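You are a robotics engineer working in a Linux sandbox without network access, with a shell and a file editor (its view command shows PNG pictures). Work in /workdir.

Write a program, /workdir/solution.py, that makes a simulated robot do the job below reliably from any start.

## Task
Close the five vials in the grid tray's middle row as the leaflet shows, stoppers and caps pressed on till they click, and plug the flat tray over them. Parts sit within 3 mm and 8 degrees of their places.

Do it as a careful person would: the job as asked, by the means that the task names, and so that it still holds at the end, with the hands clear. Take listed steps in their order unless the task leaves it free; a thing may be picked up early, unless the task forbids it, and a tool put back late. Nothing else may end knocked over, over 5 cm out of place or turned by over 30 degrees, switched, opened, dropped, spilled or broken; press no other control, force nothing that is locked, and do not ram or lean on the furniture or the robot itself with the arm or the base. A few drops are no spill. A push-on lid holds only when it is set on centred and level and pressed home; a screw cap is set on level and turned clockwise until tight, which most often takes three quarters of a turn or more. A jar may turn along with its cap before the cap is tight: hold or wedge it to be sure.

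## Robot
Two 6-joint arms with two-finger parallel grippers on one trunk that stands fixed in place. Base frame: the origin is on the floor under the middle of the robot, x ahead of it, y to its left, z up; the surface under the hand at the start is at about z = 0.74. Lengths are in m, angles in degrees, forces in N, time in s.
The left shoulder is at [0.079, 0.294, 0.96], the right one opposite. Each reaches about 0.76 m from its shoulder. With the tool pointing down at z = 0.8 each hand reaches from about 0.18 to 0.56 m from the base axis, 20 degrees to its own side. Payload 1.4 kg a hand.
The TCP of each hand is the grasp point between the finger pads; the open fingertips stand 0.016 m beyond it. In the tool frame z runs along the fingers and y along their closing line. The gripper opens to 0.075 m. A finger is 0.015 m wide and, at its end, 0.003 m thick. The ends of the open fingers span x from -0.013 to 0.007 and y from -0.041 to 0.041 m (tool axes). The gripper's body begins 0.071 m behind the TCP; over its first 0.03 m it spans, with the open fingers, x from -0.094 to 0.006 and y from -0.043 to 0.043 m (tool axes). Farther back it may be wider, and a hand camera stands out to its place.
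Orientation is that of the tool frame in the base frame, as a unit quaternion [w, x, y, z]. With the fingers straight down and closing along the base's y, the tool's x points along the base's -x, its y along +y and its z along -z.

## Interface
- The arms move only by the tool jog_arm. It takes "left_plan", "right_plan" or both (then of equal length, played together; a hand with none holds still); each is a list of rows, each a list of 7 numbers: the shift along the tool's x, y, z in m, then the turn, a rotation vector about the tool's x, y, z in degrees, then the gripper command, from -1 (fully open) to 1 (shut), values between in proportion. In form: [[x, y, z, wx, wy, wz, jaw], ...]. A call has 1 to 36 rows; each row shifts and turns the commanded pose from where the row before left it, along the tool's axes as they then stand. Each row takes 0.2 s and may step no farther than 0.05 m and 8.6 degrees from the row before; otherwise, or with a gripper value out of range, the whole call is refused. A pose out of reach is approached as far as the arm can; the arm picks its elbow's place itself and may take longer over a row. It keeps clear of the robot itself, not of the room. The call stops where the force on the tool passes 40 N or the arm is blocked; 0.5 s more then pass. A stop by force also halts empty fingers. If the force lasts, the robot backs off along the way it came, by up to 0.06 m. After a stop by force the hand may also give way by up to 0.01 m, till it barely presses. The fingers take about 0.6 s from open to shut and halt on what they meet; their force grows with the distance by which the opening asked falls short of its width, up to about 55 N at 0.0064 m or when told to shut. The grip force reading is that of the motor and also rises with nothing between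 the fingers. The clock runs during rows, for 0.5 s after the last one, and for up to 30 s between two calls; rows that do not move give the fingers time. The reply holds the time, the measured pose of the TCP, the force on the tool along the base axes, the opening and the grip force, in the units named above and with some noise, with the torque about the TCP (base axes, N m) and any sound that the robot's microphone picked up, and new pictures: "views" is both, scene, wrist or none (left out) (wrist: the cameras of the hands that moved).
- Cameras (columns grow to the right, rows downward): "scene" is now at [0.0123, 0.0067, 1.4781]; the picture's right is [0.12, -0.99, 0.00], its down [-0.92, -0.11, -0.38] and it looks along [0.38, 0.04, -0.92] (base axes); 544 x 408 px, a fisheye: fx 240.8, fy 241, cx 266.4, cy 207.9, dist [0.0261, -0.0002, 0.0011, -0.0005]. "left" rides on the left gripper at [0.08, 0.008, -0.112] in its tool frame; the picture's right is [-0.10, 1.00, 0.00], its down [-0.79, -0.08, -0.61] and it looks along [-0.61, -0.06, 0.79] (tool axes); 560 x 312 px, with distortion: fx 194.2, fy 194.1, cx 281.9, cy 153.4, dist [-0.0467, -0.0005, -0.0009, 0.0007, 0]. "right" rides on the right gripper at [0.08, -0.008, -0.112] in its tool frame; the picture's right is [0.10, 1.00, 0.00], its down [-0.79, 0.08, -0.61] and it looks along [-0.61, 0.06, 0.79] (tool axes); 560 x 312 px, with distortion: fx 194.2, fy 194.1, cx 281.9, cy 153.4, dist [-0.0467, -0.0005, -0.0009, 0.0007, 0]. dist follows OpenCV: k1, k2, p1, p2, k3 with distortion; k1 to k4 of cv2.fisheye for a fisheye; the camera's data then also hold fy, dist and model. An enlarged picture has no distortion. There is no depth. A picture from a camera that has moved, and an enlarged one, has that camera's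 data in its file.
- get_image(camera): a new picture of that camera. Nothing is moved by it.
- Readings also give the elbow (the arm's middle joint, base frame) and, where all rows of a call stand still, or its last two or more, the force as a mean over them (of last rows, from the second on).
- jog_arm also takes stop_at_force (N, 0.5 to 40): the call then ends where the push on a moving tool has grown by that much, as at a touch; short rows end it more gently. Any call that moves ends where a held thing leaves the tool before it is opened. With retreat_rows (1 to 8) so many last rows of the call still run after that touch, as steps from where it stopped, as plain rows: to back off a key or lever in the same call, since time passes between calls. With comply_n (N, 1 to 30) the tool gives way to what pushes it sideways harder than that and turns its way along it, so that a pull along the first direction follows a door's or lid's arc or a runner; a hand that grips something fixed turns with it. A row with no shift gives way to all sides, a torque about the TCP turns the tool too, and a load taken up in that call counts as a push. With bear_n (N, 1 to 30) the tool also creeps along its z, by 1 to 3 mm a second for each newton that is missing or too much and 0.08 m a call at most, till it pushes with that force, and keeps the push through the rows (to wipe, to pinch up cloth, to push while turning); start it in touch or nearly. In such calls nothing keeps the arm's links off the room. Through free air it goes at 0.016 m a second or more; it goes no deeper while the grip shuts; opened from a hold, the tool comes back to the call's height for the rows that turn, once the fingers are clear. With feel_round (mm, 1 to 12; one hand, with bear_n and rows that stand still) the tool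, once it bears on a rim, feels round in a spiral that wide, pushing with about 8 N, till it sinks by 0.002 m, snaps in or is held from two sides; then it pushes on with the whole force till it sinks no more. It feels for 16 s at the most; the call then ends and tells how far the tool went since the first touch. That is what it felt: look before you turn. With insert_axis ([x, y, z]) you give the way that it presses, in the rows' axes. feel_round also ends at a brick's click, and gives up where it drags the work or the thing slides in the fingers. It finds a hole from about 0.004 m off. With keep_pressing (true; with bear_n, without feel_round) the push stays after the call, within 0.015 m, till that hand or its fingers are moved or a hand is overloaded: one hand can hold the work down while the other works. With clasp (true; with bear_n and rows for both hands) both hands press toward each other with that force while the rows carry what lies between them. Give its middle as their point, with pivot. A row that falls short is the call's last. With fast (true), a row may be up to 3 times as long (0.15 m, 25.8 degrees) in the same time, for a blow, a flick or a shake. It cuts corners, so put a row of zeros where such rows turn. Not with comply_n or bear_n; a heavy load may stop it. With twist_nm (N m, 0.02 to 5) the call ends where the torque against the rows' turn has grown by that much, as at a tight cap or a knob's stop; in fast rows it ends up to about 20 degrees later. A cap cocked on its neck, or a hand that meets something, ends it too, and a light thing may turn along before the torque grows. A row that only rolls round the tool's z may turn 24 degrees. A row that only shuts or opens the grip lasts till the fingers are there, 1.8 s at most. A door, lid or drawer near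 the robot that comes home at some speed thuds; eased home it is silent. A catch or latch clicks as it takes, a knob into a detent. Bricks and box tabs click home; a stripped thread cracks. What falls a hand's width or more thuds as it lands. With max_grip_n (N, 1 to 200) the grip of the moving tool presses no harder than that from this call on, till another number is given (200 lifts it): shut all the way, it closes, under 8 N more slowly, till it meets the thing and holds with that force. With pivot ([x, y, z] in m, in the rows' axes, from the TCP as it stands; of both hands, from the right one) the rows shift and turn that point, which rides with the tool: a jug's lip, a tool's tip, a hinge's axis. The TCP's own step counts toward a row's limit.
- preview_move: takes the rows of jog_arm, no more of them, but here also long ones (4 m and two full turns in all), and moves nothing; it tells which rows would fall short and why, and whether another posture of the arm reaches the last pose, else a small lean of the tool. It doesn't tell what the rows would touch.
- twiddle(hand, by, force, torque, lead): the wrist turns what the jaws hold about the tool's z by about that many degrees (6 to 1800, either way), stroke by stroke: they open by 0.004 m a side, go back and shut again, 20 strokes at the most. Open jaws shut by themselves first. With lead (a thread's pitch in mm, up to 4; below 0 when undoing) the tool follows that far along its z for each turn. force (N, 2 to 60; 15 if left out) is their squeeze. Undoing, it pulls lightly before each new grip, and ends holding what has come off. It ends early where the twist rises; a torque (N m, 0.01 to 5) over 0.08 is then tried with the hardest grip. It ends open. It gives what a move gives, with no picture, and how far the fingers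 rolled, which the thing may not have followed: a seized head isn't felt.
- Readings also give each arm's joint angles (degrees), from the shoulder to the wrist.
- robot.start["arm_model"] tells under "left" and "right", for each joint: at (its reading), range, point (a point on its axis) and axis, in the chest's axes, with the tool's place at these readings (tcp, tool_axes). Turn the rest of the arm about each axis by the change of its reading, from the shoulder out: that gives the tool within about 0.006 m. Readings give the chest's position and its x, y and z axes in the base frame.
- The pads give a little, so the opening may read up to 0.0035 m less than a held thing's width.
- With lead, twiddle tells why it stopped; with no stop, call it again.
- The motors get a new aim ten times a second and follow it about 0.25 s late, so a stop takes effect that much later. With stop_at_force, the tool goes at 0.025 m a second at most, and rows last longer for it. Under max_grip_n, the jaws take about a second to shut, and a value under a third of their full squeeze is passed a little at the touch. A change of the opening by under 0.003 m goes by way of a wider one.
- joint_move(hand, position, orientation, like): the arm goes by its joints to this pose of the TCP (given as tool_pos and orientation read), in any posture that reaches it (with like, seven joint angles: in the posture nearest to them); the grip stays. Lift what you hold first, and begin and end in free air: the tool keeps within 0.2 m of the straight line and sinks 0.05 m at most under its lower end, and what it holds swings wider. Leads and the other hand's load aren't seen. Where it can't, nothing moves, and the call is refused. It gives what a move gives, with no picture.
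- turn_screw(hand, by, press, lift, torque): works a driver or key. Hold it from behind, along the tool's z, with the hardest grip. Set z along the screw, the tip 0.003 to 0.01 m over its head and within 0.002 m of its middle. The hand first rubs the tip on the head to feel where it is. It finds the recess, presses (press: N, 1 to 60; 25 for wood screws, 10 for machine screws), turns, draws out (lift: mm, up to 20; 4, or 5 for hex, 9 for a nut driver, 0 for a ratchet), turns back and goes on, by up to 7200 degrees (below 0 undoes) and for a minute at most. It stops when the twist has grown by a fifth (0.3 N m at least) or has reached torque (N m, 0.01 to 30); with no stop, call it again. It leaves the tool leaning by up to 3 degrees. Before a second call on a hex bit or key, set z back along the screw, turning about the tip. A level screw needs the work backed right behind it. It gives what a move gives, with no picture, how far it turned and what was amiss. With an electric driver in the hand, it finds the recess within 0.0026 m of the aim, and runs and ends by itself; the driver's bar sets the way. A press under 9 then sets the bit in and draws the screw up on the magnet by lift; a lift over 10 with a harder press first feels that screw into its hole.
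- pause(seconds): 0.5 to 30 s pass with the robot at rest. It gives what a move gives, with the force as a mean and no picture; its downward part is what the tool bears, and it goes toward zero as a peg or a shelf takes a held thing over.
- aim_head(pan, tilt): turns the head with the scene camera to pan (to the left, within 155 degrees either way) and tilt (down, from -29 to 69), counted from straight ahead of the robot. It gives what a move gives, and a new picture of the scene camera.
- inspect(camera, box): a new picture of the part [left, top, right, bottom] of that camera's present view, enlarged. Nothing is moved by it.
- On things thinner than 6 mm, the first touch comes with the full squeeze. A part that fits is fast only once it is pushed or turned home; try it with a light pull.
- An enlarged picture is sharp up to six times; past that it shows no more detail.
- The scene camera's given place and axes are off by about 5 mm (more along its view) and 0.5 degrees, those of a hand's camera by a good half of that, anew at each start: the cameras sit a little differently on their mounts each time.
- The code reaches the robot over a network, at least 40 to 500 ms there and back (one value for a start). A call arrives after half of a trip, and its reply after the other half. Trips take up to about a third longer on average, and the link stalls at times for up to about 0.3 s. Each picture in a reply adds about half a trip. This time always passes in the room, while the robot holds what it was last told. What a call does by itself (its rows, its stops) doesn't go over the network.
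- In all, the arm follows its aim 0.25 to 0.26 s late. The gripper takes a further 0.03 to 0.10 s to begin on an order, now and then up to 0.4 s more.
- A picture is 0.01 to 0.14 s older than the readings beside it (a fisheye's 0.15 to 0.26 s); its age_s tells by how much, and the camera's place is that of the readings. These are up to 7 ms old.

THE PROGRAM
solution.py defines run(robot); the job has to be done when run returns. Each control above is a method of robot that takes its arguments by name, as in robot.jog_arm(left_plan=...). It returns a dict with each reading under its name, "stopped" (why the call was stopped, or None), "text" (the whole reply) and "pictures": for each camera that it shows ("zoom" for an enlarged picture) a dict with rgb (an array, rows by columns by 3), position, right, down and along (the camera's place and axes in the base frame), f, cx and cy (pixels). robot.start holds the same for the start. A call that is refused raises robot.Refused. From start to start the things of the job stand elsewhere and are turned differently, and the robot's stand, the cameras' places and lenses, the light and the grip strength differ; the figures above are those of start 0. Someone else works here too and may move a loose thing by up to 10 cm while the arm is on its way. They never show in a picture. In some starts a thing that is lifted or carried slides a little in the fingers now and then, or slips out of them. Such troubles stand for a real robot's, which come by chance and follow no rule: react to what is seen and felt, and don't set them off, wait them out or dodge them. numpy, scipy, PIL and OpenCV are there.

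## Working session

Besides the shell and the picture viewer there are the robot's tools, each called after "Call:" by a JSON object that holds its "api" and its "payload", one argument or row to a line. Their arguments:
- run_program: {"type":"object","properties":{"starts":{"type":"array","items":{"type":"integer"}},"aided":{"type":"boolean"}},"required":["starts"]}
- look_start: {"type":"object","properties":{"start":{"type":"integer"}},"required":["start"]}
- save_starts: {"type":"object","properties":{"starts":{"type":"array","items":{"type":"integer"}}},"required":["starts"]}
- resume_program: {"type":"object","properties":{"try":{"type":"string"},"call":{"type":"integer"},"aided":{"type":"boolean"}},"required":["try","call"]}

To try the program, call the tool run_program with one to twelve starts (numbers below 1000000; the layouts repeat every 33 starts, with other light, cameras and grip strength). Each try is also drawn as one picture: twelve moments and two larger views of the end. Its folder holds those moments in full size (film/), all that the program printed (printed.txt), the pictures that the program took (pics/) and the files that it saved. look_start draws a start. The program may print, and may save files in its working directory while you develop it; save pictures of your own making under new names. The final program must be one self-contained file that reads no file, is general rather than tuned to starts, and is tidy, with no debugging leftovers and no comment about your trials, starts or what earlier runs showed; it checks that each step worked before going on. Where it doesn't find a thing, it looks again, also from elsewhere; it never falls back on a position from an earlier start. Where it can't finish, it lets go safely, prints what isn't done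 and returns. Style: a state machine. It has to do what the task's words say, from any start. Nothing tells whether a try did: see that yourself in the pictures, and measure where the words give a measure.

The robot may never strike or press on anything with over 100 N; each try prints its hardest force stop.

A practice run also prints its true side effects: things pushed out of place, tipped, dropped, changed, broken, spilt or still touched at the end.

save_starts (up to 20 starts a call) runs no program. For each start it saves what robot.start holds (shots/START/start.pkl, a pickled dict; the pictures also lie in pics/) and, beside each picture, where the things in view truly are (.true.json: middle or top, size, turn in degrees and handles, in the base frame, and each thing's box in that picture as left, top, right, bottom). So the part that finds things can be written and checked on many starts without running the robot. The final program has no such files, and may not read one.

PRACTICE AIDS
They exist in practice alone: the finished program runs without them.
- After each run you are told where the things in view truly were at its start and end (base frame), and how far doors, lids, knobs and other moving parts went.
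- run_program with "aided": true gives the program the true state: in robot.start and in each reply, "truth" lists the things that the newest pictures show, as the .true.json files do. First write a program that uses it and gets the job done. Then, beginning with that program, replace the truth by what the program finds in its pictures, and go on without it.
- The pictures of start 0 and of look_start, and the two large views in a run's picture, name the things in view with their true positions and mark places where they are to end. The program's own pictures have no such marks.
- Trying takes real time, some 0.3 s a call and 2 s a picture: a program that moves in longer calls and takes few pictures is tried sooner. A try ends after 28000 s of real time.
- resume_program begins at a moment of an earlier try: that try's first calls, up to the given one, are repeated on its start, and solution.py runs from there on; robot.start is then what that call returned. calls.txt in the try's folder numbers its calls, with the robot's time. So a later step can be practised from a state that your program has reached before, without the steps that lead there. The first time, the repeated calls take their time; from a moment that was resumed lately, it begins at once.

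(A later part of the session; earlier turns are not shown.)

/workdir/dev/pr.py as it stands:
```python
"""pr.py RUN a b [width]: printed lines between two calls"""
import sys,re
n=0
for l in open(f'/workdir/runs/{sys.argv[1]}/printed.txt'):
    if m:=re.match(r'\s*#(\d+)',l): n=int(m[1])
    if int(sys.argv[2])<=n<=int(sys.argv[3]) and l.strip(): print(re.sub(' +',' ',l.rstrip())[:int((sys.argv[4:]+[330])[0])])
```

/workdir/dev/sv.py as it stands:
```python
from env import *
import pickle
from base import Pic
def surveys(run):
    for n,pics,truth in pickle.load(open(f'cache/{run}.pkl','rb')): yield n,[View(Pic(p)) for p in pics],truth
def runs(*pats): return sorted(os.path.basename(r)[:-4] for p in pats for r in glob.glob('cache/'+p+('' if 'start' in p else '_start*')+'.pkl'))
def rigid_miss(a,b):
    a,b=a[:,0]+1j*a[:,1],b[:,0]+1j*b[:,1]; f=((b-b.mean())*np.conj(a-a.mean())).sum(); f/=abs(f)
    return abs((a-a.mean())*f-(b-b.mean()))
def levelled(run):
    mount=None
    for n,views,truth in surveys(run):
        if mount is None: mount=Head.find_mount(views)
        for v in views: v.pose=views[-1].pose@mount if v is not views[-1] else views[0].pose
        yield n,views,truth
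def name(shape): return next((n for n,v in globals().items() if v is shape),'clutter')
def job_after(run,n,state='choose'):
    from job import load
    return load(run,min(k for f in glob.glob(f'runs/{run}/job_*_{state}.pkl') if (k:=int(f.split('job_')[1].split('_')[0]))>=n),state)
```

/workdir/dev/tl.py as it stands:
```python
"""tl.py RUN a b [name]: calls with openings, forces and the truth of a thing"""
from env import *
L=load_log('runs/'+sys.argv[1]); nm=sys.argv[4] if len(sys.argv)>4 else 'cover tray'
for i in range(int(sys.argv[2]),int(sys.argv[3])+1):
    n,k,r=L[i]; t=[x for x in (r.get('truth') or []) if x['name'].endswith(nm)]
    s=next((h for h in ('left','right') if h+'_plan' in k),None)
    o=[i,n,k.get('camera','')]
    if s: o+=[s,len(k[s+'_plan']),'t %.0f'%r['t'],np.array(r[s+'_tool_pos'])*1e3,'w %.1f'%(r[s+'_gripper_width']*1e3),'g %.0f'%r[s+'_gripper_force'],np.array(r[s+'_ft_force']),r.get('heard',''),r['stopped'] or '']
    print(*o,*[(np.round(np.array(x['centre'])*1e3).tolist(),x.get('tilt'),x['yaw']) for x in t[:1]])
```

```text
                                                                                                                                                                                                                                                                                                                                                                                                                                                                                                                                                                                                                                                                                                                                                                                                                                                                                                                                                                                                                                                                                                                                                                                                                                                                                                                                                                              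                                                                                                                                                                                                                                                                                                                                                                                                                                                                                                                                                                                                                                                                                                                                                                                                                                                                                                                                                                                                                                                                                                    
END; [3 3 3 3 3]; True; {'pick': 17, 'insert': 16, 'press': 4}; #180 pick: ('the vial is not where it was seen')

start 88: the program ran to its end; ended at 1331 s after 1038 calls; force stops 0; side effects: none; picture: runs/038_start88/film.png
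truly, at the start (base frame, m): long white grid tray middle [0.551, -0.023, 0.754], turned -89.0 degrees; powder vial middle [0.507, 0.19, 0.764], turned -103.0 degrees; powder vial middle [0.441, 0.217, 0.764], turned 136.0 degrees; powder vial middle [0.678, 0.296, 0.764], turned 23.0 degrees; powder vial middle [0.302, 0.204, 0.764], turned -62.0 degrees; powder vial middle [0.572, 0.217, 0.764], turned 139.0 degrees; flat white cover tray middle [0.6, -0.233, 0.767], turned 176.0 degrees; long grey stopper middle [0.45, 0.091, 0.746], turned 86.0 degrees; blue vial cap middle [0.413, -0.094, 0.747], turned 127.0 degrees; long grey stopper middle [0.435, 0.311, 0.746], turned -123.0 degrees; blue vial cap middle [0.317, -0.345, 0.747], turned -102.0 degrees; long grey stopper middle [0.36, -0.107, 0.746], turned 64.0 degrees; blue vial cap middle [0.323, -0.212, 0.747], turned -37.0 degrees; long grey stopper middle [0.575, 0.152, 0.746], turned -42.0 degrees; blue vial cap middle [0.282, -0.162, 0.747], turned 69.0 degrees; long grey stopper middle [0.407, 0.02, 0.746], turned 67.0 degrees
truly, at the end (base frame, m): long white grid tray middle [0.553, -0.024, 0.754], turned -89.0 degrees; powder vial middle [0.554, -0.068, 0.776], turned -151.0 degrees; powder vial middle [0.551, 0.063, 0.776], turned 56.0 degrees; powder vial middle [0.552, 0.019, 0.776], turned 43.0 degrees; powder vial middle [0.555, -0.111, 0.776], turned -57.0 degrees; powder vial middle [0.553, -0.024, 0.776], turned 102.0 degrees; flat white cover tray middle [0.553, -0.024, 0.791], turned 91.0 degrees; blue vial cap middle [0.553, -0.024, 0.8], turned -121.0 degrees; blue vial cap middle [0.554, -0.068, 0.8], turned -111.0 degrees; blue vial cap middle [0.552, 0.019, 0.8], turned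 -47.0 degrees; blue vial cap middle [0.551, 0.063, 0.8], turned 99.0 degrees; agar dish middle [0.375, -0.545, 0.746], turned 90.0 degrees; agar dish middle [0.375, -0.475, 0.746], turned 90.0 degrees; agar dish middle [0.45, -0.58, 0.746], turned 90.0 degrees; agar dish middle [0.45, -0.51, 0.746], turned 90.0 degrees; agar dish middle [0.45, -0.44, 0.746], turned 90.0 degrees
                                                                                                                                                                                                                                                                                                                                                                                                                                                                                                                                                                                                                                                                                                                                                                                                                                                                                                                                                                                                                                                                                                                                                                                                                                                                                                                                                                                                                                                                                                                                                                                                                                                                                                                                                                                                                                                                                                                                                                                                                                                                                                  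                                                                                                                                                                                                                                                                                                                                                                 
END; [3 3 3 3 3]; True; {'pick': 17, 'insert': 17, 'press': 5, 'hand_over': 1}; #62 pick: ('the vial is not where it was seen')

start 103: the program ran to its end; ended at 1329 s after 948 calls; force stops 0; side effects: none; picture: runs/038_start103/film.png
truly, at the start (base frame, m): long white grid tray middle [0.531, 0.056, 0.754], turned 94.0 degrees; powder vial middle [0.418, 0.342, 0.764], turned -56.0 degrees; powder vial middle [0.297, 0.387, 0.764], turned -107.0 degrees; powder vial middle [0.379, 0.258, 0.764], turned -41.0 degrees; powder vial middle [0.561, 0.39, 0.764], turned 99.0 degrees; powder vial middle [0.321, 0.254, 0.764], turned 176.0 degrees; flat white cover tray middle [0.52, -0.264, 0.774], turned -2.0 degrees; long grey stopper middle [0.464, 0.247, 0.746], turned -80.0 degrees; blue vial cap middle [0.392, -0.022, 0.747], turned 38.0 degrees; long grey stopper middle [0.421, 0.124, 0.746], turned 166.0 degrees; blue vial cap middle [0.329, 0.128, 0.747], turned 20.0 degrees; long grey stopper middle [0.426, 0.26, 0.746], turned -5.0 degrees; blue vial cap middle [0.311, -0.014, 0.747], turned -36.0 degrees; long grey stopper middle [0.428, -0.069, 0.746], turned 173.0 degrees; blue vial cap middle [0.343, 0.061, 0.747], turned -57.0 degrees; long grey stopper middle [0.535, 0.332, 0.746], turned 172.0 degrees
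truly, at the end (base frame, m): long white grid tray middle [0.532, 0.056, 0.754], turned 94.0 degrees; powder vial middle [0.526, 0.143, 0.776], turned -41.0 degrees; powder vial middle [0.536, 0.011, 0.776], turned -94.0 degrees; powder vial middle [0.539, -0.032, 0.776], turned 2.0 degrees; powder vial middle [0.533, 0.055, 0.776], turned 61.0 degrees; powder vial middle [0.529, 0.099, 0.776], turned -140.0 degrees; flat white cover tray middle [0.532, 0.056, 0.791], turned 94.0 degrees; blue vial cap middle [0.539, -0.032, 0.8], turned 14.0 degrees; blue vial cap middle [0.529, 0.099, 0.8], turned -2.0 degrees; blue vial cap middle [0.533, 0.055, 0.8], turned -23.0 degrees; blue vial cap middle [0.536, 0.011, 0.8], turned 107.0 degrees; agar dish middle [0.375, -0.445, 0.746], turned 90.0 degrees; agar dish middle [0.375, -0.375, 0.746], turned 90.0 degrees; agar dish middle [0.45, -0.48, 0.746], turned 90.0 degrees; agar dish middle [0.45, -0.41, 0.746], turned 90.0 degrees; sampler base middle [0.513, -0.64, 0.756], turned -90.0 degrees
                                                                                                                                                                                                                                                                                                                                                                                                                                                                                                                                                                                                                                                                                                                                                                                                                                                                                                                                                                                                                                                                                                                                                                                                                                                                                                                                                                                          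                                                                                                                                                                                                                                                                                                                                                                                                                                                                                                                                                                                                                                                                                                                                                                                                                                                                                                                                                                                                                                                                                                                                          
END; [3 3 3 3 3]; True; {'pick': 16, 'insert': 16, 'press': 5}

start 104: the program ran to its end; ended at 1327 s after 1024 calls; force stops 0; side effects: none; picture: runs/038_start104/film.png
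truly, at the start (base frame, m): long white grid tray middle [0.478, 0.063, 0.754], turned -91.0 degrees; powder vial middle [0.293, 0.208, 0.764], turned -134.0 degrees; powder vial middle [0.252, 0.338, 0.764], turned -179.0 degrees; powder vial middle [0.285, 0.05, 0.764], turned -20.0 degrees; powder vial middle [0.357, 0.131, 0.764], turned -52.0 degrees; powder vial middle [0.363, 0.071, 0.764], turned -102.0 degrees; flat white cover tray middle [0.49, -0.225, 0.779], turned 0.0 degrees; long grey stopper middle [0.466, 0.233, 0.746], turned -77.0 degrees; blue vial cap middle [0.3, -0.1, 0.747], turned 117.0 degrees; long grey stopper middle [0.512, 0.263, 0.746], turned -75.0 degrees; blue vial cap middle [0.244, -0.289, 0.747], turned 95.0 degrees; long grey stopper middle [0.242, 0.223, 0.746], turned 114.0 degrees; blue vial cap middle [0.252, 0.121, 0.747], turned 128.0 degrees; long grey stopper middle [0.428, 0.231, 0.746], turned -179.0 degrees; blue vial cap middle [0.281, -0.003, 0.747], turned -154.0 degrees; long grey stopper middle [0.359, 0.317, 0.746], turned -73.0 degrees
truly, at the end (base frame, m): long white grid tray middle [0.478, 0.063, 0.754], turned -91.0 degrees; powder vial middle [0.478, 0.018, 0.776], turned -105.0 degrees; powder vial middle [0.48, 0.106, 0.776], turned 75.0 degrees; powder vial middle [0.477, -0.025, 0.776], turned -133.0 degrees; powder vial middle [0.479, 0.062, 0.776], turned -79.0 degrees; powder vial middle [0.481, 0.15, 0.776], turned -76.0 degrees; flat white cover tray middle [0.478, 0.064, 0.791], turned 89.0 degrees; blue vial cap middle [0.48, 0.106, 0.8], turned 126.0 degrees; blue vial cap middle [0.481, 0.15, 0.8], turned 124.0 degrees; blue vial cap middle [0.477, -0.025, 0.8], turned 96.0 degrees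; blue vial cap middle [0.479, 0.062, 0.8], turned -126.0 degrees; blue vial cap middle [0.478, 0.018, 0.8], turned 168.0 degrees; agar dish middle [0.325, -0.495, 0.746], turned 90.0 degrees; agar dish middle [0.325, -0.425, 0.746], turned 90.0 degrees; agar dish middle [0.4, -0.53, 0.746], turned 90.0 degrees; agar dish middle [0.4, -0.46, 0.746], turned 90.0 degrees
                                                                                                                                                                                                                                                                                                                                                                                                                                                                                                                                                                                                                                                                                                                                                                                                                                                                                                                                                                                                                                                                                                                                                                                                                                                                                                                                                                                                                                                                                                                                                                                                                                                                                                                                                                                                                                                                                                                                                                                                                                                                                                            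                                                                                                                                                                                                                                                                                                                                                                   
END; [3 3 3 3 3]; True; {'pick': 17, 'insert': 17, 'press': 5}; #416 pick: ('the stopper is not where it was seen')
```

```bash
cd /workdir && cp solution.py cache/solution_038_traced.py && cat src/*.py > cache/solution_038_clean.py && cd dev && cat ends.py && grep -n -B14 -A22 '^#966' ../runs/038_start133/printed.txt | cut -c1-260 | head -70
```

```text
"""ends.py RUN: clicks heard and the last head zoom of each try"""
from env import *
import re
ims=[];lab=[]
for run in sorted(glob.glob('runs/'+sys.argv[1]+'_*'),key=lambda r:int(r.split('start')[1])):
    L=load_log(run); H=[r['heard'] for n,k,r in L if r.get('heard')]; T=open(run+'/printed.txt').read()
    F=max(norm(np.array(r[s+'_ft_force'])) for n,k,r in L[1:] if n=='jog_arm' for s in ('left','right') if s+'_plan' in k)
    print(run[5:],{h:H.count(h) for h in set(H)},'maxF %.0f'%F,'tugs',T.count('TUG'))
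    ims.append([r['pictures']['zoom']['rgb'] for n,k,r in L[-30:] if k.get('camera')=='scene'][-1][110:480]); lab.append(run[5:])
mont(ims,cols=4,size=480,labels=lab)
```

```bash
cd /workdir/dev && export OMP_NUM_THREADS=1 OPENBLAS_NUM_THREADS=1 && python3 pr.py 038_start133 935 1010 230; python3 tl.py 038_start133 955 968 | cut -c1-260; python3 ends.py 038
```

```text
 #945 any [ 0.4 0.8 -2.3] [ 0.2 -0.1 0. ] tilt 0.2 1.0 149
 plan right seat 0 cost 12.5 part [ 698.7 -223. 740.1] tilt 0 slant 48 [-7.4 0. 19.1] [ 3. 80. -53. 24. 21. -18.] [ 11. 50. -9. 17. 35. -37.]
#945 t=1266 PICK cap [2 3 3 3 3]
 #947 resting [ 6.5 -3.1 0. ] [-0. -0. 0.] tilt 0.2 0.33 50
 #965 !! None stopped in row 4 (right hand): the force on the tool passed its limit at 40 N (the readings are from after the stop); the commanded pose is now the measured one
pick: the right arm stopped short (stopped in row 4 (right hand): the force on the tool passed its limit at 40 N (the readings are from after the stop); the commanded pose is now the measured one)
#965 t=1302 RECOVER cap [2 3 3 3 3]
#967 t=1305 SURVEY cap [2 3 3 3 3]
 seen [0, 0, 0, 1] tray [562.9 -28.2 768. ] 90.0
#976 t=1314 CHOOSE cap [2 3 3 3 3]
 plan right seat table cost 4.1 part [ 562.9 -116.2 793.7] tilt 0 slant 49 [-4.1 0.3 20.5] [ 12. 49. -6. 13. 34. -37.] [ 49. 47. 15. -15. -16. 14.]
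#976 t=1314 SET_DOWN cap [2 3 3 3 3]
 #979 held [ 2.1 0.5 -3.6] [-2.8 1.5 0.1] tilt 3.9 0.71 84
 lower (-0.8 -0.4 11.5|4) (-0.9 -0.7 9.7|3) (-0.1 -0.2 6.0|2) (0.3 -0.4 4.3|3) (0.6 -0.2 2.3|4) (0.6 0.4 1.9|3) (1.1 0.5 1.6|4) (3.0 0.7 1.2|6) (2.8 0.8 1.1|6) (3.5 0.5 0.6|7) turn 1.9 w 24.5
#994 t=1348 SURVEY cap [2 3 3 3 3]
 seen [0, 0, 1, 1] tray [562.9 -28.1 768. ] 90.0
#1003 t=1357 CHOOSE cap [2 3 3 3 3]
 plan right seat 0 cost 0.4 part [421.4 67.3 740. ] tilt 0 slant 35 [-6.3 0. 20.3] [43. 50. -0. 10. 5. -5.] [ 14. 60. -34. 48. 30. -50.]
#1003 t=1357 PICK cap [2 3 3 3 3]
 #1006 any [-2.8 1.8 14.7] [-162.8 -75.9 -0.7] tilt 179.4 1.0 152
955 jog_arm  right 2 t 1290 [ 707.4 -224.3  750.3] w 39.8 g 1 [-11.4   0.5   5.1]  
956 jog_arm  right 2 t 1291 [ 706.2 -223.7  750.3] w 39.9 g 0 [ 0.5 -0.4  5.7]  
957 jog_arm  right 2 t 1292 [ 705.9 -222.1  749.9] w 39.9 g 0 [9.6 0.8 5. ]  
958 jog_arm  right 2 t 1293 [ 706.4 -224.   749.5] w 39.8 g 1 [3.6 0.7 4.7]  
959 jog_arm  right 3 t 1295 [ 707.9 -225.4  750. ] w 32.9 g 2 [8.2 0.3 1.2]  
960 jog_arm  right 2 t 1296 [ 707.4 -223.7  749.8] w 32.9 g 2 [11.1 -1.   2.4]  
961 jog_arm  right 2 t 1297 [ 707.5 -223.9  749.4] w 33.5 g 3 [-2.1 -0.1  2.7]  
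962 jog_arm  right 2 t 1298 [ 706.4 -223.6  749.3] w 33.1 g 2 [ 7.5 -0.9  1.3]  
963 jog_arm  right 2 t 1299 [ 706.  -223.5  749.5] w 33.4 g 3 [ 3.3 -0.8 -1.7]  
964 jog_arm  right 3 t 1300 [ 708.5 -226.8  749.4] w 24.6 g 27 [15.7 -1.4 -0.1]  
965 jog_arm  right 4 t 1302 [ 707.2 -226.9  756. ] w 24.5 g 26 [-0.5 -0.4  2.7]  stopped in row 4 (right hand): the force on the tool passed its limit at 40 N (the readings are from after the stop); the commanded pose is now the measured one
966 jog_arm  right 1 t 1303 [ 708.2 -227.   756.3] w 24.5 g 26 [ 0.3 -0.6  2.9]  
967 jog_arm  right 7 t 1305 [ 709.1 -226.7  779.8] w 24.5 g 27 [ 3.2 -0.2 -2.7]  
968 jog_arm  right 36 t 1313 [ 184.9 -538.1  992. ] w 24.5 g 27 [ 0.8 -2.1  1.6]  
038_start62 {'snap': 10} maxF 15 tugs 0
038_start63 {'snap': 10} maxF 17 tugs 0
038_start64 {'snap': 10} maxF 13 tugs 0
038_start68 {'snap': 10} maxF 15 tugs 0
038_start72 {'snap': 10} maxF 14 tugs 0
038_start78 {'snap': 10} maxF 16 tugs 0
038_start84 {'snap': 10} maxF 14 tugs 0
038_start88 {'snap': 10} maxF 16 tugs 0
038_start89 {'snap': 10} maxF 14 tugs 0
038_start103 {'snap': 10} maxF 14 tugs 0
038_start104 {'snap': 10} maxF 15 tugs 0
038_start133 {'snap': 10} maxF 16 tugs 0
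```

View /workdir/pics/a.png

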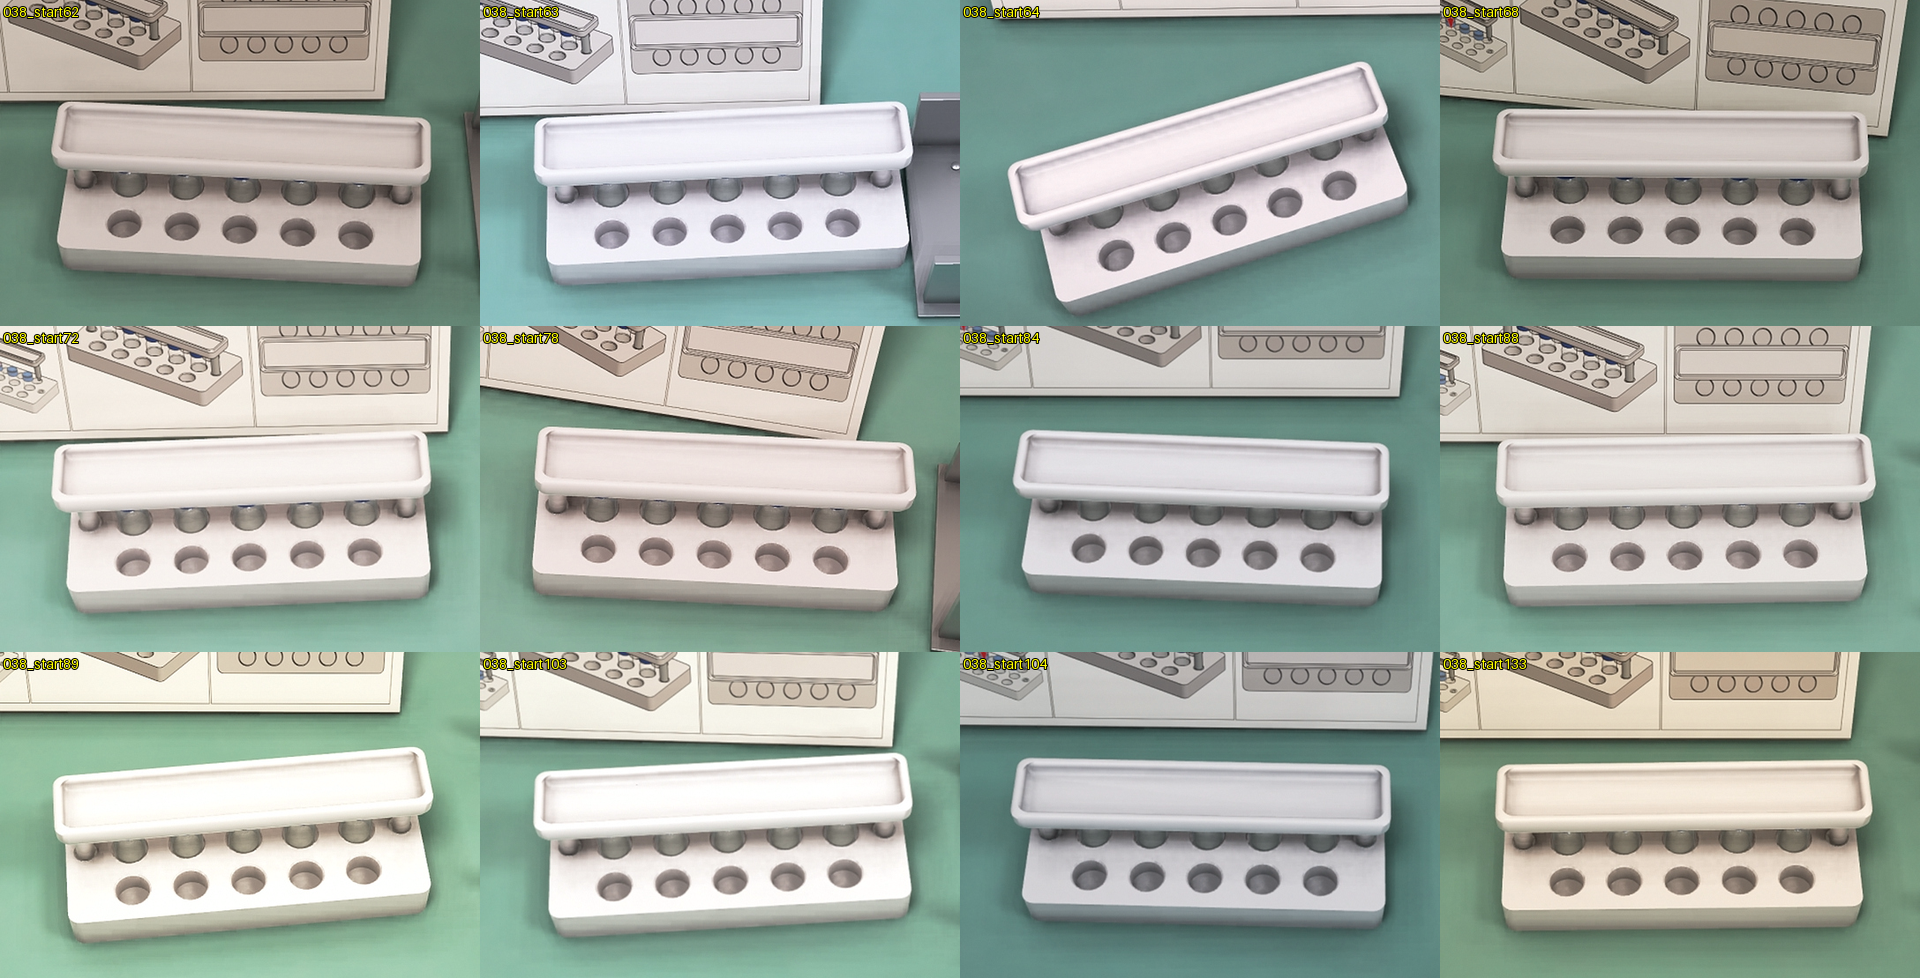

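```bash
cd /workdir && cat dev/t54.py; cat src/30_arm.py; ls runs/036_start52 | grep -v film | tr '\n' ' '; grep -n 'SEARCH\|no way\|Not fitted' runs/036_start52/printed.txt | head -8
```

```text
from sv import *
D=pickle.load(open('cache/scenes.p','rb'))
j=job_after('032_start20',60)
for a in j.arms: a.model=Kinematics(a.base)
tot=[]
for k,(run,T) in sorted(D.items()):
    fixed={n:Thing(globals()[n],Pose(p,R)) for n,p,R in T if n in('TRAY','LEAFLET','STAND','COVER','TRUNK')}
    tray=fixed['TRAY'].pose; out=[]
    for dx,dy in [(.1,y) for y in (-.12,-.06,0,.06,.12)]:
        p=tray([dy,-dx,-.028])
        if p[0]>.72 or clearance(np.r_[p+Z*.01,.01][None,None],fixed.values())[0]<.012: continue
        P=Planner(None,STOPPERS,[],j.arms,0,0); c=[]
        for full,shift in ((0,0),(1,0),(0,.04),(1,.04)):
            t=tray+-shift*X
            things=[v for n,v in fixed.items() if n!='TRAY']+[Thing(TRAY,t)]+[Thing(CLOSED_VIAL,t@Pose(h)) for h in HOLES[:5*full]]
            c.append(P.stop(Pose(p),things).costs.min())
        out.append('/'.join('%.0f'%x for x in c)); tot.append(c)
    print(k,tray.p[:2]*1e3,*out)
tot=np.array(tot); print(len(tot),np.isfinite(tot).mean(0).round(2).tolist(),(tot<12).mean(0).round(2).tolist())


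# ---------------------------------------------------------------- arms

SHOULDER, UPPER_ARM, FOREARM, WRIST = 0.02 * X, 0.264 * Z, 0.245 * X + 0.06 * Z, 0.074 * X
LINKS = ((Z, SHOULDER), (Y, UPPER_ARM), (Y, FOREARM), (Y, WRIST), (Z, 0 * X), (X, 0 * X))
FLANGE = spun(Y, np.pi / 2) @ Pose([0.044, 0, 0.1663])
LOWEST_ANGLES = np.array([-135, -12, -60, -83, -72, -112]) * DEG
HIGHEST_ANGLES = np.array([135, 110, 62, 83, 72, 112]) * DEG
STIFFNESS = np.array([80, 100, 100, 10, 10, 10])
MOST_FRICTION = np.array([20, 20, 11])
NO_LOAD = np.zeros((0, 4))


def link_frames(angles):
    """The frames at the ends of an arm's links, from its base."""
    steps = (spun(axis, angle) @ Pose(link) for (axis, link), angle in zip(LINKS, np.moveaxis(angles, -1, 0)))
    return list(itertools.accumulate(steps, Pose.__matmul__))


def joint_angles(tool):
    """The angles, elbow up, for a tool pose given from the arm's base; out of reach the arm comes out straight."""
    wrist = tool @ FLANGE.inverse
    swing = bearing(wrist.p)
    wrist = spun(Z, -swing) @ wrist
    R = wrist.R
    pitch, roll = np.arctan2(-R[..., 2, 0], R[..., 0, 0]), np.arctan2(-R[..., 1, 2], R[..., 1, 1])
    span = wrist.p - SHOULDER - spun(Y, pitch)(WRIST)
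    upper, fore = norm(UPPER_ARM), norm(FOREARM)
    bend = np.arccos(np.clip((norm(span) ** 2 - upper ** 2 - fore ** 2) / (2 * upper * fore), -1, 1))
    shoulder = np.arctan2(span[..., 0], span[..., 2]) - np.arctan2(fore * np.sin(bend), upper + fore * np.cos(bend))
    elbow = bend - np.arctan2(FOREARM[0], FOREARM[2])
    return np.stack([swing, shoulder, elbow, pitch - shoulder - elbow, np.arcsin(R[..., 1, 0].clip(-1, 1)), roll], -1)


def slack(angles):
    """How far the joints are from the nearest end of their ranges."""
    return np.minimum(angles - LOWEST_ANGLES, HIGHEST_ANGLES - angles).min(-1)


def rows_between(start, goal, jaw, pace):
    shift, spin = goal.p - start.p, turn_of(start.R.T @ goal.R)
    count = int(np.ceil(max(1, norm(shift) / pace, norm(spin) / min(8 * DEG, 5 * pace))))
    return [[*map(float, shift @ start.R @ turn(spin * i / count) / count), *map(float, spin / count / DEG), jaw]
            for i in range(count)]


class Kinematics:
    """Where the tool truly is at the angles that the motors read.

    The errors are: the joints' zeros, their sag, a shift and turn at the tool, and those of the head camera's frame.
    """
    SPREAD = np.r_[np.array([1.2, 1.5, 1.5, 3, 2, 3, 0.6, 0.6, 0.6, 0.4, 0.5]) * DEG,
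                   [0.7 * MM] * 3, [0.3 * DEG] * 3, 8 * MM, 8 * MM, 2 * MM, 0.4 * DEG]
    USUAL_SAG = np.array([0.4, 0.3, 0.6, 0.9, 0.5]) * DEG

    def __init__(self, base, errors=0 * SPREAD):
        self.errors = errors
        self.base = spun(Z, errors[20]) @ Pose(base) + errors[17:20]
        self.tip = Pose().stepped(errors[11:17])

    def bend(self, angles):
        _, upper, elbow, wrist, yaw, _ = np.moveaxis(angles, -1, 0)
        fore, pitch = np.cos(upper + elbow - 0.24), upper + elbow + wrist
        k = self.errors[6:11] + self.USUAL_SAG
        return self.errors[:6] + np.stack([0 * yaw, k[0] * np.sin(upper) + k[1] * fore, k[2] * fore,
                                           k[3] * np.cos(pitch) * np.cos(yaw), -k[4] * np.sin(pitch) * np.sin(yaw),
                                           0 * yaw], -1)

    def tool(self, angles):
        return self.base @ link_frames(angles + self.bend(angles))[-1] @ FLANGE @ self.tip

    def solve(self, tool):
        bent = joint_angles(self.base.inverse @ tool @ self.tip.inverse)
        return bent - self.bend(bent - self.bend(bent))

    def balls(self, angles, hand):
        """The balls of a hand, and some for the forearm, at each row of angles."""
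        _, elbow, wrist, _, _, last = link_frames(angles + self.bend(angles))
        forearm = self.base(np.linspace(wrist.p, elbow.p, 6, axis=1)[:, :3])
        return np.concatenate([placed(self.base @ last @ FLANGE @ self.tip, hand),
                               np.insert(forearm, 3, 42 * MM, axis=2)], 1)


class Arm:
    """One arm, moved in true poses: a model fitted to its camera's pictures corrects the readings."""

    def __init__(self, robot, side):
        self.robot, self.side = robot, side
        joints = np.array(robot.start["arm_model"][side]["point"]) + robot.start["chest position"]
        self.base = np.r_[joints[0, :2], joints[1, 2]]
        self.model = Kinematics(self.base)
        self.sightings, self.calibrated, self.snapped = [], False, False
        self.take(robot.start)
        self.aim, self.asked_opening = self.read, self.opening
        self.lens = robot.start["pictures"][side]
        self.given_mount = self.mount = self.read.inverse @ View(self.lens).pose
        outward = np.sign(self.base[1])
        self.park = leaning(65 * DEG * outward, 10 * DEG) + self.base + [0.1, 0.25 * outward, 0.04]

    def take(self, reply):
        w, x, y, z = reply[self.side + "_orientation"]
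        self.read = Pose(reply[self.side + "_tool_pos"], Rotation.from_quat([x, y, z, w]).as_matrix())
        self.opening = reply[self.side + "_gripper_width"]
        self.force = np.array(reply.get(self.side + "_mean force", reply[self.side + "_ft_force"]))
        for sound in re.findall("snap|click|pop", str(reply.get("heard"))):
            self.snapped = sound != "pop"
        self.reply = reply

    @property
    def angles(self):
        return joint_angles(self.read + -self.base)

    @property
    def pose(self):
        return self.model.tool(self.angles)

    def reading(self, angles):
        return link_frames(angles)[-1] @ FLANGE + self.base

    def angles_for(self, tool):
        angles = self.model.solve(tool)
        if slack(angles) < -5 * DEG:
            raise Trouble(f"the {self.side} arm cannot reach that far")
        return angles

    def learn(self, landmark, seen):
        """Refits the model, given where a landmark is and where it now seems to be."""
        self.sightings.append((self.angles, self.pose.inverse @ seen))
        angles, from_tool = zip(*self.sightings)
        angles, from_tool = np.array(angles), Pose.stack(from_tool)
        weight = np.r_[[1 / MM] * 3, [4 / DEG] * 3]

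        def misses(errors):
            return ((Kinematics(self.base, errors).tool(angles) @ from_tool).step_to(landmark) * weight).ravel()

        errors = self.model.errors
        for scale in (5.0, 1.2):
            errors = robust_fit(misses, errors, Kinematics.SPREAD * scale, scale)
        if norm(misses(errors).reshape(-1, 6)[:, :3]).max() > 10 or norm(errors[17:19]) > 30 * MM:
            raise Trouble(f"the {self.side} hand's views of the grid tray do not agree")
        self.model = Kinematics(self.base, errors)

    def drive(self, legs, rest=0, **options):
        """Takes the commanded pose through pairs of an aim and a pace, and then stands still for `rest` rows."""
        jaw, rows = float(np.clip(1 - 2 * self.asked_opening / FULLY_OPEN, -1, 1)), []
        for aim, pace in legs:
            rows += rows_between(self.aim, aim, jaw, pace)
            self.aim = aim
        rows += [[0, 0, 0, 0, 0, 0, jaw]] * rest
        for first in range(0, len(rows), 36):
            self.take(self.robot.jog_arm(**{self.side + "_plan": rows[first:first + 36]}, **options))
            if self.reply["stopped"] or "out of reach" in self.reply["text"]:
                self.aim = self.read
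                raise Trouble(f"the {self.side} arm stopped short ({self.reply['stopped'] or 'out of reach'})")

    def follow(self, route, rest=0):
        """Moves through free air along pairs of joint angles and a pace."""
        self.drive([(self.reading(angles), pace) for angles, pace in route], rest)
        self.aim = self.aim.stepped(0.3 * self.aim.step_to(self.read))

    def nudge(self, step, pace=6 * MM, rest=1):
        """Adds a shift, or a shift and a turn, to the commanded pose."""
        self.drive([(self.aim.stepped(np.r_[step, np.zeros(6 - len(step))]), pace)], rest)

    def step_at(self, point, shift, spin):
        """The step of the tool that shifts a point of it, and turns it about that point."""
        return np.r_[shift - np.cross(spin, self.pose.R @ point), spin]

    def slide(self, goal, pace=8 * MM, rest=1):
        """Moves straight to a pose near by."""
        self.nudge(self.read.step_to(self.reading(self.angles_for(goal))), pace, rest)

    def settle(self, goal, within, point=np.zeros(3), tries=6, turn_within=1.2 * DEG):
        """Corrects for friction till a point of the tool is where it would be at `goal`, or the hand is held up."""
        for _ in range(tries):
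            miss, spin = goal(point) - self.pose(point), self.pose.step_to(goal)[3:]
            if norm(miss / within) < 1 and norm(spin) < turn_within:
                break
            self.nudge(self.step_at(point, 0.7 * miss, 0.5 * spin))
            if norm(self.force / MOST_FRICTION) > 1:
                self.relax()
                break

    def give(self, point, force):
        """The step of the commanded pose by which the soft joints press a point of the tool with that force."""
        moved = self.reading(self.angles + 1e-5 * np.eye(6))
        torques = (moved(point) - self.read(point)) @ force / 1e-5
        return torques / STIFFNESS @ self.read.step_to(moved) / 1e-5

    def relax(self, rest=0):
        self.drive([(self.read, 12 * MM)], rest)

    def grip(self, opening, force=200):
        self.asked_opening = min(opening, FULLY_OPEN)
        self.drive([], 3, max_grip_n=force)

    def body(self, tool, opening, load=NO_LOAD):
        """The hand, its load and the forearm, as a thing in the other arm's way."""
        balls = self.model.balls(self.model.solve(tool[None]), np.r_[hand_balls(opening) + [0, 0, 0, 6 * MM], load])
        return Thing(Cloud(balls[0]), Pose())

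    def hide_in(self, view):
        ring, frames = circle(12) @ view.pose.R.T, self.model.base @ Pose.stack(link_frames(self.angles))
        for *centre, radius in placed(self.pose, hand_balls(self.opening)):
            view.mask(centre + ring * (radius + 10 * MM))
        for link in (frames.p[:2], [*frames.p[1:3], frames[2](-FOREARM * X)], frames.p[2:4]):
            view.mask(np.concatenate([corner + ring * 56 * MM for corner in link]))

    def as_view(self, picture):
        view = View(picture)
        self.read = view.pose @ self.given_mount.inverse
        view.tool = self.pose
        view.pose = view.tool @ self.mount
        for slab in finger_slabs(self.opening, 0.8 * MM):
            view.mask(view.tool(slab))
        return view

    def look(self):
        return self.as_view(self.robot.get_image(camera=self.side)["pictures"][self.side])

    def enlarge(self, point, radius):
        box = View(self.lens, self.pose @ self.mount).box_around(point, radius)
        return self.robot.inspect(camera=self.side, box=box)["pictures"]["zoom"]

    def look_at(self, point, radius):
        return self.as_view(self.enlarge(point, radius))

    def find_mount(self):
        """Finds where the camera sits from a picture of the open fingertips."""
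        view = View(self.enlarge(self.pose(Z * 8 * MM), 32 * MM), self.given_mount)
        match = best_of(match_edges(view, darkness(view.rgb), fingertips_outline, Pose(shift * MM * X),
                                    [0.02] * 3 + [0.5 * DEG] * 3, (6 * MM, 3 * MM, MM, 0, 0), 0.12)
                        for shift in (0, 4, -4))
        if match.share > 0.6:
            self.mount = match.pose.inverse @ self.given_mount
        return match.share > 0.6
calls.txt job_0_survey.pkl job_103_survey.pkl job_111_choose.pkl job_111_pick.pkl job_131_carry.pkl job_134_align.pkl job_168_survey.pkl job_177_choose.pkl job_177_pick.pkl job_192_carry.pkl job_195_align.pkl job_224_survey.pkl job_232_choose.pkl job_232_pick.pkl job_245_carry.pkl job_248_align.pkl job_26_survey.pkl job_278_survey.pkl job_287_choose.pkl job_287_pick.pkl job_298_carry.pkl job_301_align.pkl job_329_survey.pkl job_338_choose.pkl job_338_pick.pkl job_350_carry.pkl job_353_align.pkl job_369_align.pkl job_391_press.pkl job_410_survey.pkl job_418_choose.pkl job_418_pick.pkl job_433_carry.pkl job_434_recover.pkl job_436_survey.pkl job_444_choose.pkl job_444_pick.pkl job_455_carry.pkl job_458_align.pkl job_486_press.pkl job_503_survey.pkl job_50_survey.pkl job_512_choose.pkl job_512_pick.pkl job_523_carry.pkl job_526_align.pkl job_545_press.pkl job_560_survey.pkl job_568_choose.pkl job_568_pick.pkl job_582_carry.pkl job_583_recover.pkl job_585_survey.pkl job_58_choose.pkl job_58_pick.pkl job_593_choose.pkl job_593_pick.pkl job_595_pick.pkl job_611_recover.pkl job_613_survey.pkl job_621_choose.pkl job_621_pick.pkl job_624_pick.pkl job_639_recover.pkl job_641_survey.pkl job_649_choose.pkl job_649_recover.pkl job_649_survey.pkl job_656_choose.pkl job_661_recover.pkl job_661_survey.pkl job_669_choose.pkl job_669_recover.pkl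 job_669_survey.pkl job_676_choose.pkl job_676_recover.pkl job_676_survey.pkl job_683_choose.pkl job_683_recover.pkl job_683_survey.pkl job_690_choose.pkl job_690_recover.pkl job_690_survey.pkl job_697_choose.pkl job_71_carry.pkl job_74_align.pkl log.pkl notes.pkl pics printed.txt solution.py 266:choose: no way is found to move the stopper
271:#656 t=1078 SEARCH stopper [2 2 1 1 2]
274:search: no way is found to move the stopper
279:choose: no way is found to move the stopper
284:choose: no way is found to move the stopper
289:choose: no way is found to move the stopper
294:choose: no way is found to move the stopper
301:Not fitted: the cap of place 1, the cap of place 2, the stopper of place 3, the cap of place 3, the stopper of place 4, the cap of place 4, the cap of place 5, the cover
```

```bash
cd /workdir && cat src/20_models.py; ls runs/036_start52/film | tr '\n' ' '
```

```text
# ---------------------------------------------------------------- the things' shapes

STOPPER = Shape(Block((5.5, 0), (6.1, 0.7), (6.1, 8.9)), Block((9.35, 8.9), (9.35, 12.2), (8.75, 12.8)))
CAP = Shape(Block((12.35, 0), (12.65, 0.3), (12.65, 12.8), (11.45, 14)))
VIAL = Shape(Block((11, 0), (12.4, 1.5), (12.4, 32), (11.5, 35.5), (8, 40)), Block((8, 40), (8, 44)),
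             Block((9.5, 44), (10, 44.5), (10, 47.3), (9.3, 48)), pace=MM)
VIAL_LIP = Shape(VIAL.blocks[-1])
CLOSED_VIAL = Shape(Block((13, 0), (13, 40)))
CLOSED_ROW = Shape(Block((14, 0), (14, 40), half=(88, 0)))
POWDER = Shape(Block((10.4, 1.5), (11.2, 2.5), (11.2, 13.2)), pace=MM)

POSTS = [Shape(Block((2.2, 0), (2.8, 0.6), (2.8, 10.3), at=(x, 0)), Block((6, 10.3), (6, 52.4), at=(x, 0)), pace=2 * MM)
         for x in (-122, 122)]
SLAB = Block((4.6, 52.3), (8.1, 53.8), (9.6, 57.3), (9.6, 65.7), (8.6, 68), (6.3, 69), half=(127.2, 17.5))
COVER = Shape(SLAB, *POSTS[0].blocks, *POSTS[1].blocks, pace=3 * MM)
HOLLOW = Shape(Block((4, 66.2), (4, 66.4), half=(126, 16.6)), pace=4 * MM)
PIN_LENGTH = 10.3 * MM

STAND = Shape(Block((0.5, 0), (0.5, 2), half=(90, 40)),
              *(Block((0.5, 2), (0.5, 57), half=(3.5, 34.5), at=(x, 0)) for x in (-75.5, 75.5)), pace=4 * MM)
COVER_ON_STAND = Pose(4.7 * MM * Z)
LEAFLET = Shape(Block((1, 0), (1, 305), half=(1, 213)), pace=8 * MM)
LEAFLET_LEAN = spun(Y, 30.5 * DEG)
TRUNK = Shape(Block((20, 0), (20, 1020), half=(115, 340)), Block((40, 0), (40, 1600), half=(120, 110)))

TRAY = Shape(Block((8, -28), (8, 0), half=(129, 56)))
TRAY_HALF = np.array([137, 64]) * MM
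TRAY_TOP = TABLE + 28 * MM
HOLE_PITCH = 44 * MM
HOLE_RADIUS = 13 * MM
HOLES = np.array([[i * HOLE_PITCH, j * 38 * MM, 0] for j in (0, -1, 1) for i in range(-2, 3)])
SOCKETS = np.array([[-122, 0, 0], [122, 0, 0]]) * MM


def cover_outline(eye):
    """The silhouette, and the darker posts where they stand before the slab."""
    parts = [COVER.outline(eye)]
    for points, normals in (post.outline(eye) for post in POSTS if eye[2] < SLAB.centre[2]):
        before = SLAB.beside(points, eye) < 0
        parts.append((points[before], -normals[before]))
    return joined(parts)


def hollow_cover_outline(eye):
    """The silhouette and, from above, the edge of the hollow."""
    shapes = (COVER, HOLLOW) if eye[2] > COVER.height + 20 * MM else (COVER,)
    return joined([shape.outline(eye) for shape in shapes])


def straight_edge(a, b, count):
    return np.linspace(a, b, count + 2)[1:-1]


def across_sight(points, tangents, outward, eye):
    """Normals of edges that are square to the line of sight, on the side of `outward`."""
    normals = unit(np.cross(points - eye, tangents))
    return normals * np.sign((normals * outward).sum(-1))[:, None]


def tray_outline(eye):
    """Edges of the grid tray's top face; the normals point from white to dark."""
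    out = np.tile(circle(16), (len(HOLES), 1))
    bore = np.repeat(HOLES, 16, 0) + out * HOLE_RADIUS
    chamfer_seen = ((eye - bore) * (Z - out)).sum(1) > 0
    points, normals = [bore + np.where(chamfer_seen[:, None], -Z, out) * MM], [-out]
    for axis, side in itertools.product((0, 1), (-1, 1)):
        normal, along = np.eye(3)[axis] * side, np.eye(3)[1 - axis] * (TRAY_HALF[1 - axis] - 8 * MM)
        middle = normal * (TRAY_HALF[axis] - 0.3 * MM) - Z * 0.3 * MM
        points.append(straight_edge(middle - along, middle + along, 12 + 14 * axis))
        normals.append(np.tile(normal, (len(points[-1]), 1)))
    points, normals = np.concatenate(points), np.concatenate(normals)
    return points, across_sight(points, np.cross(Z, normals), normals, eye)


# ---------------------------------------------------------------- the hand, in the tool's frame

FULLY_OPEN = 75 * MM
FINGER_PLAY = 14 * MM
FINGER_TIP = 16 * MM
FINGER_FLAT = 6.5 * MM
PADS = 10 * MM * Z
FINGER_EDGE = np.array([[-21.6, 0, -4], [-9.4, 0, 11], [-4.5, 0, 16],
                        [6.3, 1.2, 16], [6.3, 2.8, 16], [6.5, 4.2, 7], [6.5, 6.2, -4]]) * MM


def finger_flare(back):
    """The x of a finger's flared edge, `back` behind its tip."""
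    return np.interp(back, np.array([0, 36, 62, 90]) * MM, np.array([-4.5, -35, -82, -94]) * MM)


def finger_thickness(back):
    return np.interp(back, np.array([0, 33, 66, 90]) * MM, np.array([2.8, 9, 30, 30]) * MM)


def finger_section(opening, side, back, margin=0.0, count=2):
    return np.stack(combinations(np.linspace(finger_flare(back) - margin, FINGER_FLAT + margin, count),
                                 side * (opening / 2 + np.array([-margin, finger_thickness(back) + margin])),
                                 [FINGER_TIP - back]), -1)


def finger_slabs(opening, margin):
    """Corners of the convex pieces of both fingers."""
    backs = np.array([0, 33, 48, 62, 88]) * MM - margin
    return [np.concatenate([finger_section(opening, side, back, margin) for back in pair])
            for side in (-1, 1) for pair in zip(backs, backs[1:])]


def fingertips_outline(eye):
    parts = []
    for side in (-1, 1):
        corners, out = (FINGER_EDGE + Y * FULLY_OPEN / 2) * [1, side, 1], Y * side
        for first, count, outward in ((0, 20, -out), (1, 12, -out), (3, 6, Z), (4, 14, out), (5, 14, out)):
            a, b = corners[first:first + 2]
            points = straight_edge(a, b, count)
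            parts.append((points, across_sight(points, b - a, outward, eye)))
    return joined(parts)


def hand_balls(opening):
    """Balls that stand for the hand; they grow toward the wrist, whose place is less sure."""
    fingers = [finger_section(opening, side, back * MM, count=2 + back // 20)
               for side in (-1, 1) for back in (0, 7, 14, 22, 32, 42, 52, 64, 86)]
    body = np.stack(combinations(np.linspace(-94, 6, 4), np.linspace(-48, 48, 4), [-71, -101]), -1) * MM
    motors = [[-44, 0, z, 36] for z in (-120, -150, -180)]
    stalk = [[x, 0, -122, 10] for x in (10, 30, 50, 70)]
    camera = [[88 + x, y, z - 122, 5.5] for x, z in ((7, 1), (-1, 7), (-7, -1), (1, -7)) for y in (-12, 12)]
    balls = np.r_[np.pad(np.concatenate(fingers + [body]), ((0, 0), (0, 1))), np.array(motors + stalk + camera) * MM]
    balls[:, 3] += MM + 0.025 * norm(balls[:, :3] - Z * FINGER_TIP)
    return balls


def pad_point(pitch, depth):
    """The middle of a leaning pad's level section, `depth` above its lowest corner."""
    pad = np.concatenate([finger_section(0, 0, back, count=60) for back in np.arange(0, 30, 0.25) * MM])
    height = leaning(0, pitch)(pad)[:, 2]
    return pad[abs(height - height.min() - depth) < 0.2 * MM].mean(0)
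00_0s.png 01_64s.png 02_129s.png 03_207s.png 04_314s.png 05_443s.png 06_658s.png 07_749s.png 08_882s.png 09_1060s.png 10_1190s.png 11_1272s.png 
```

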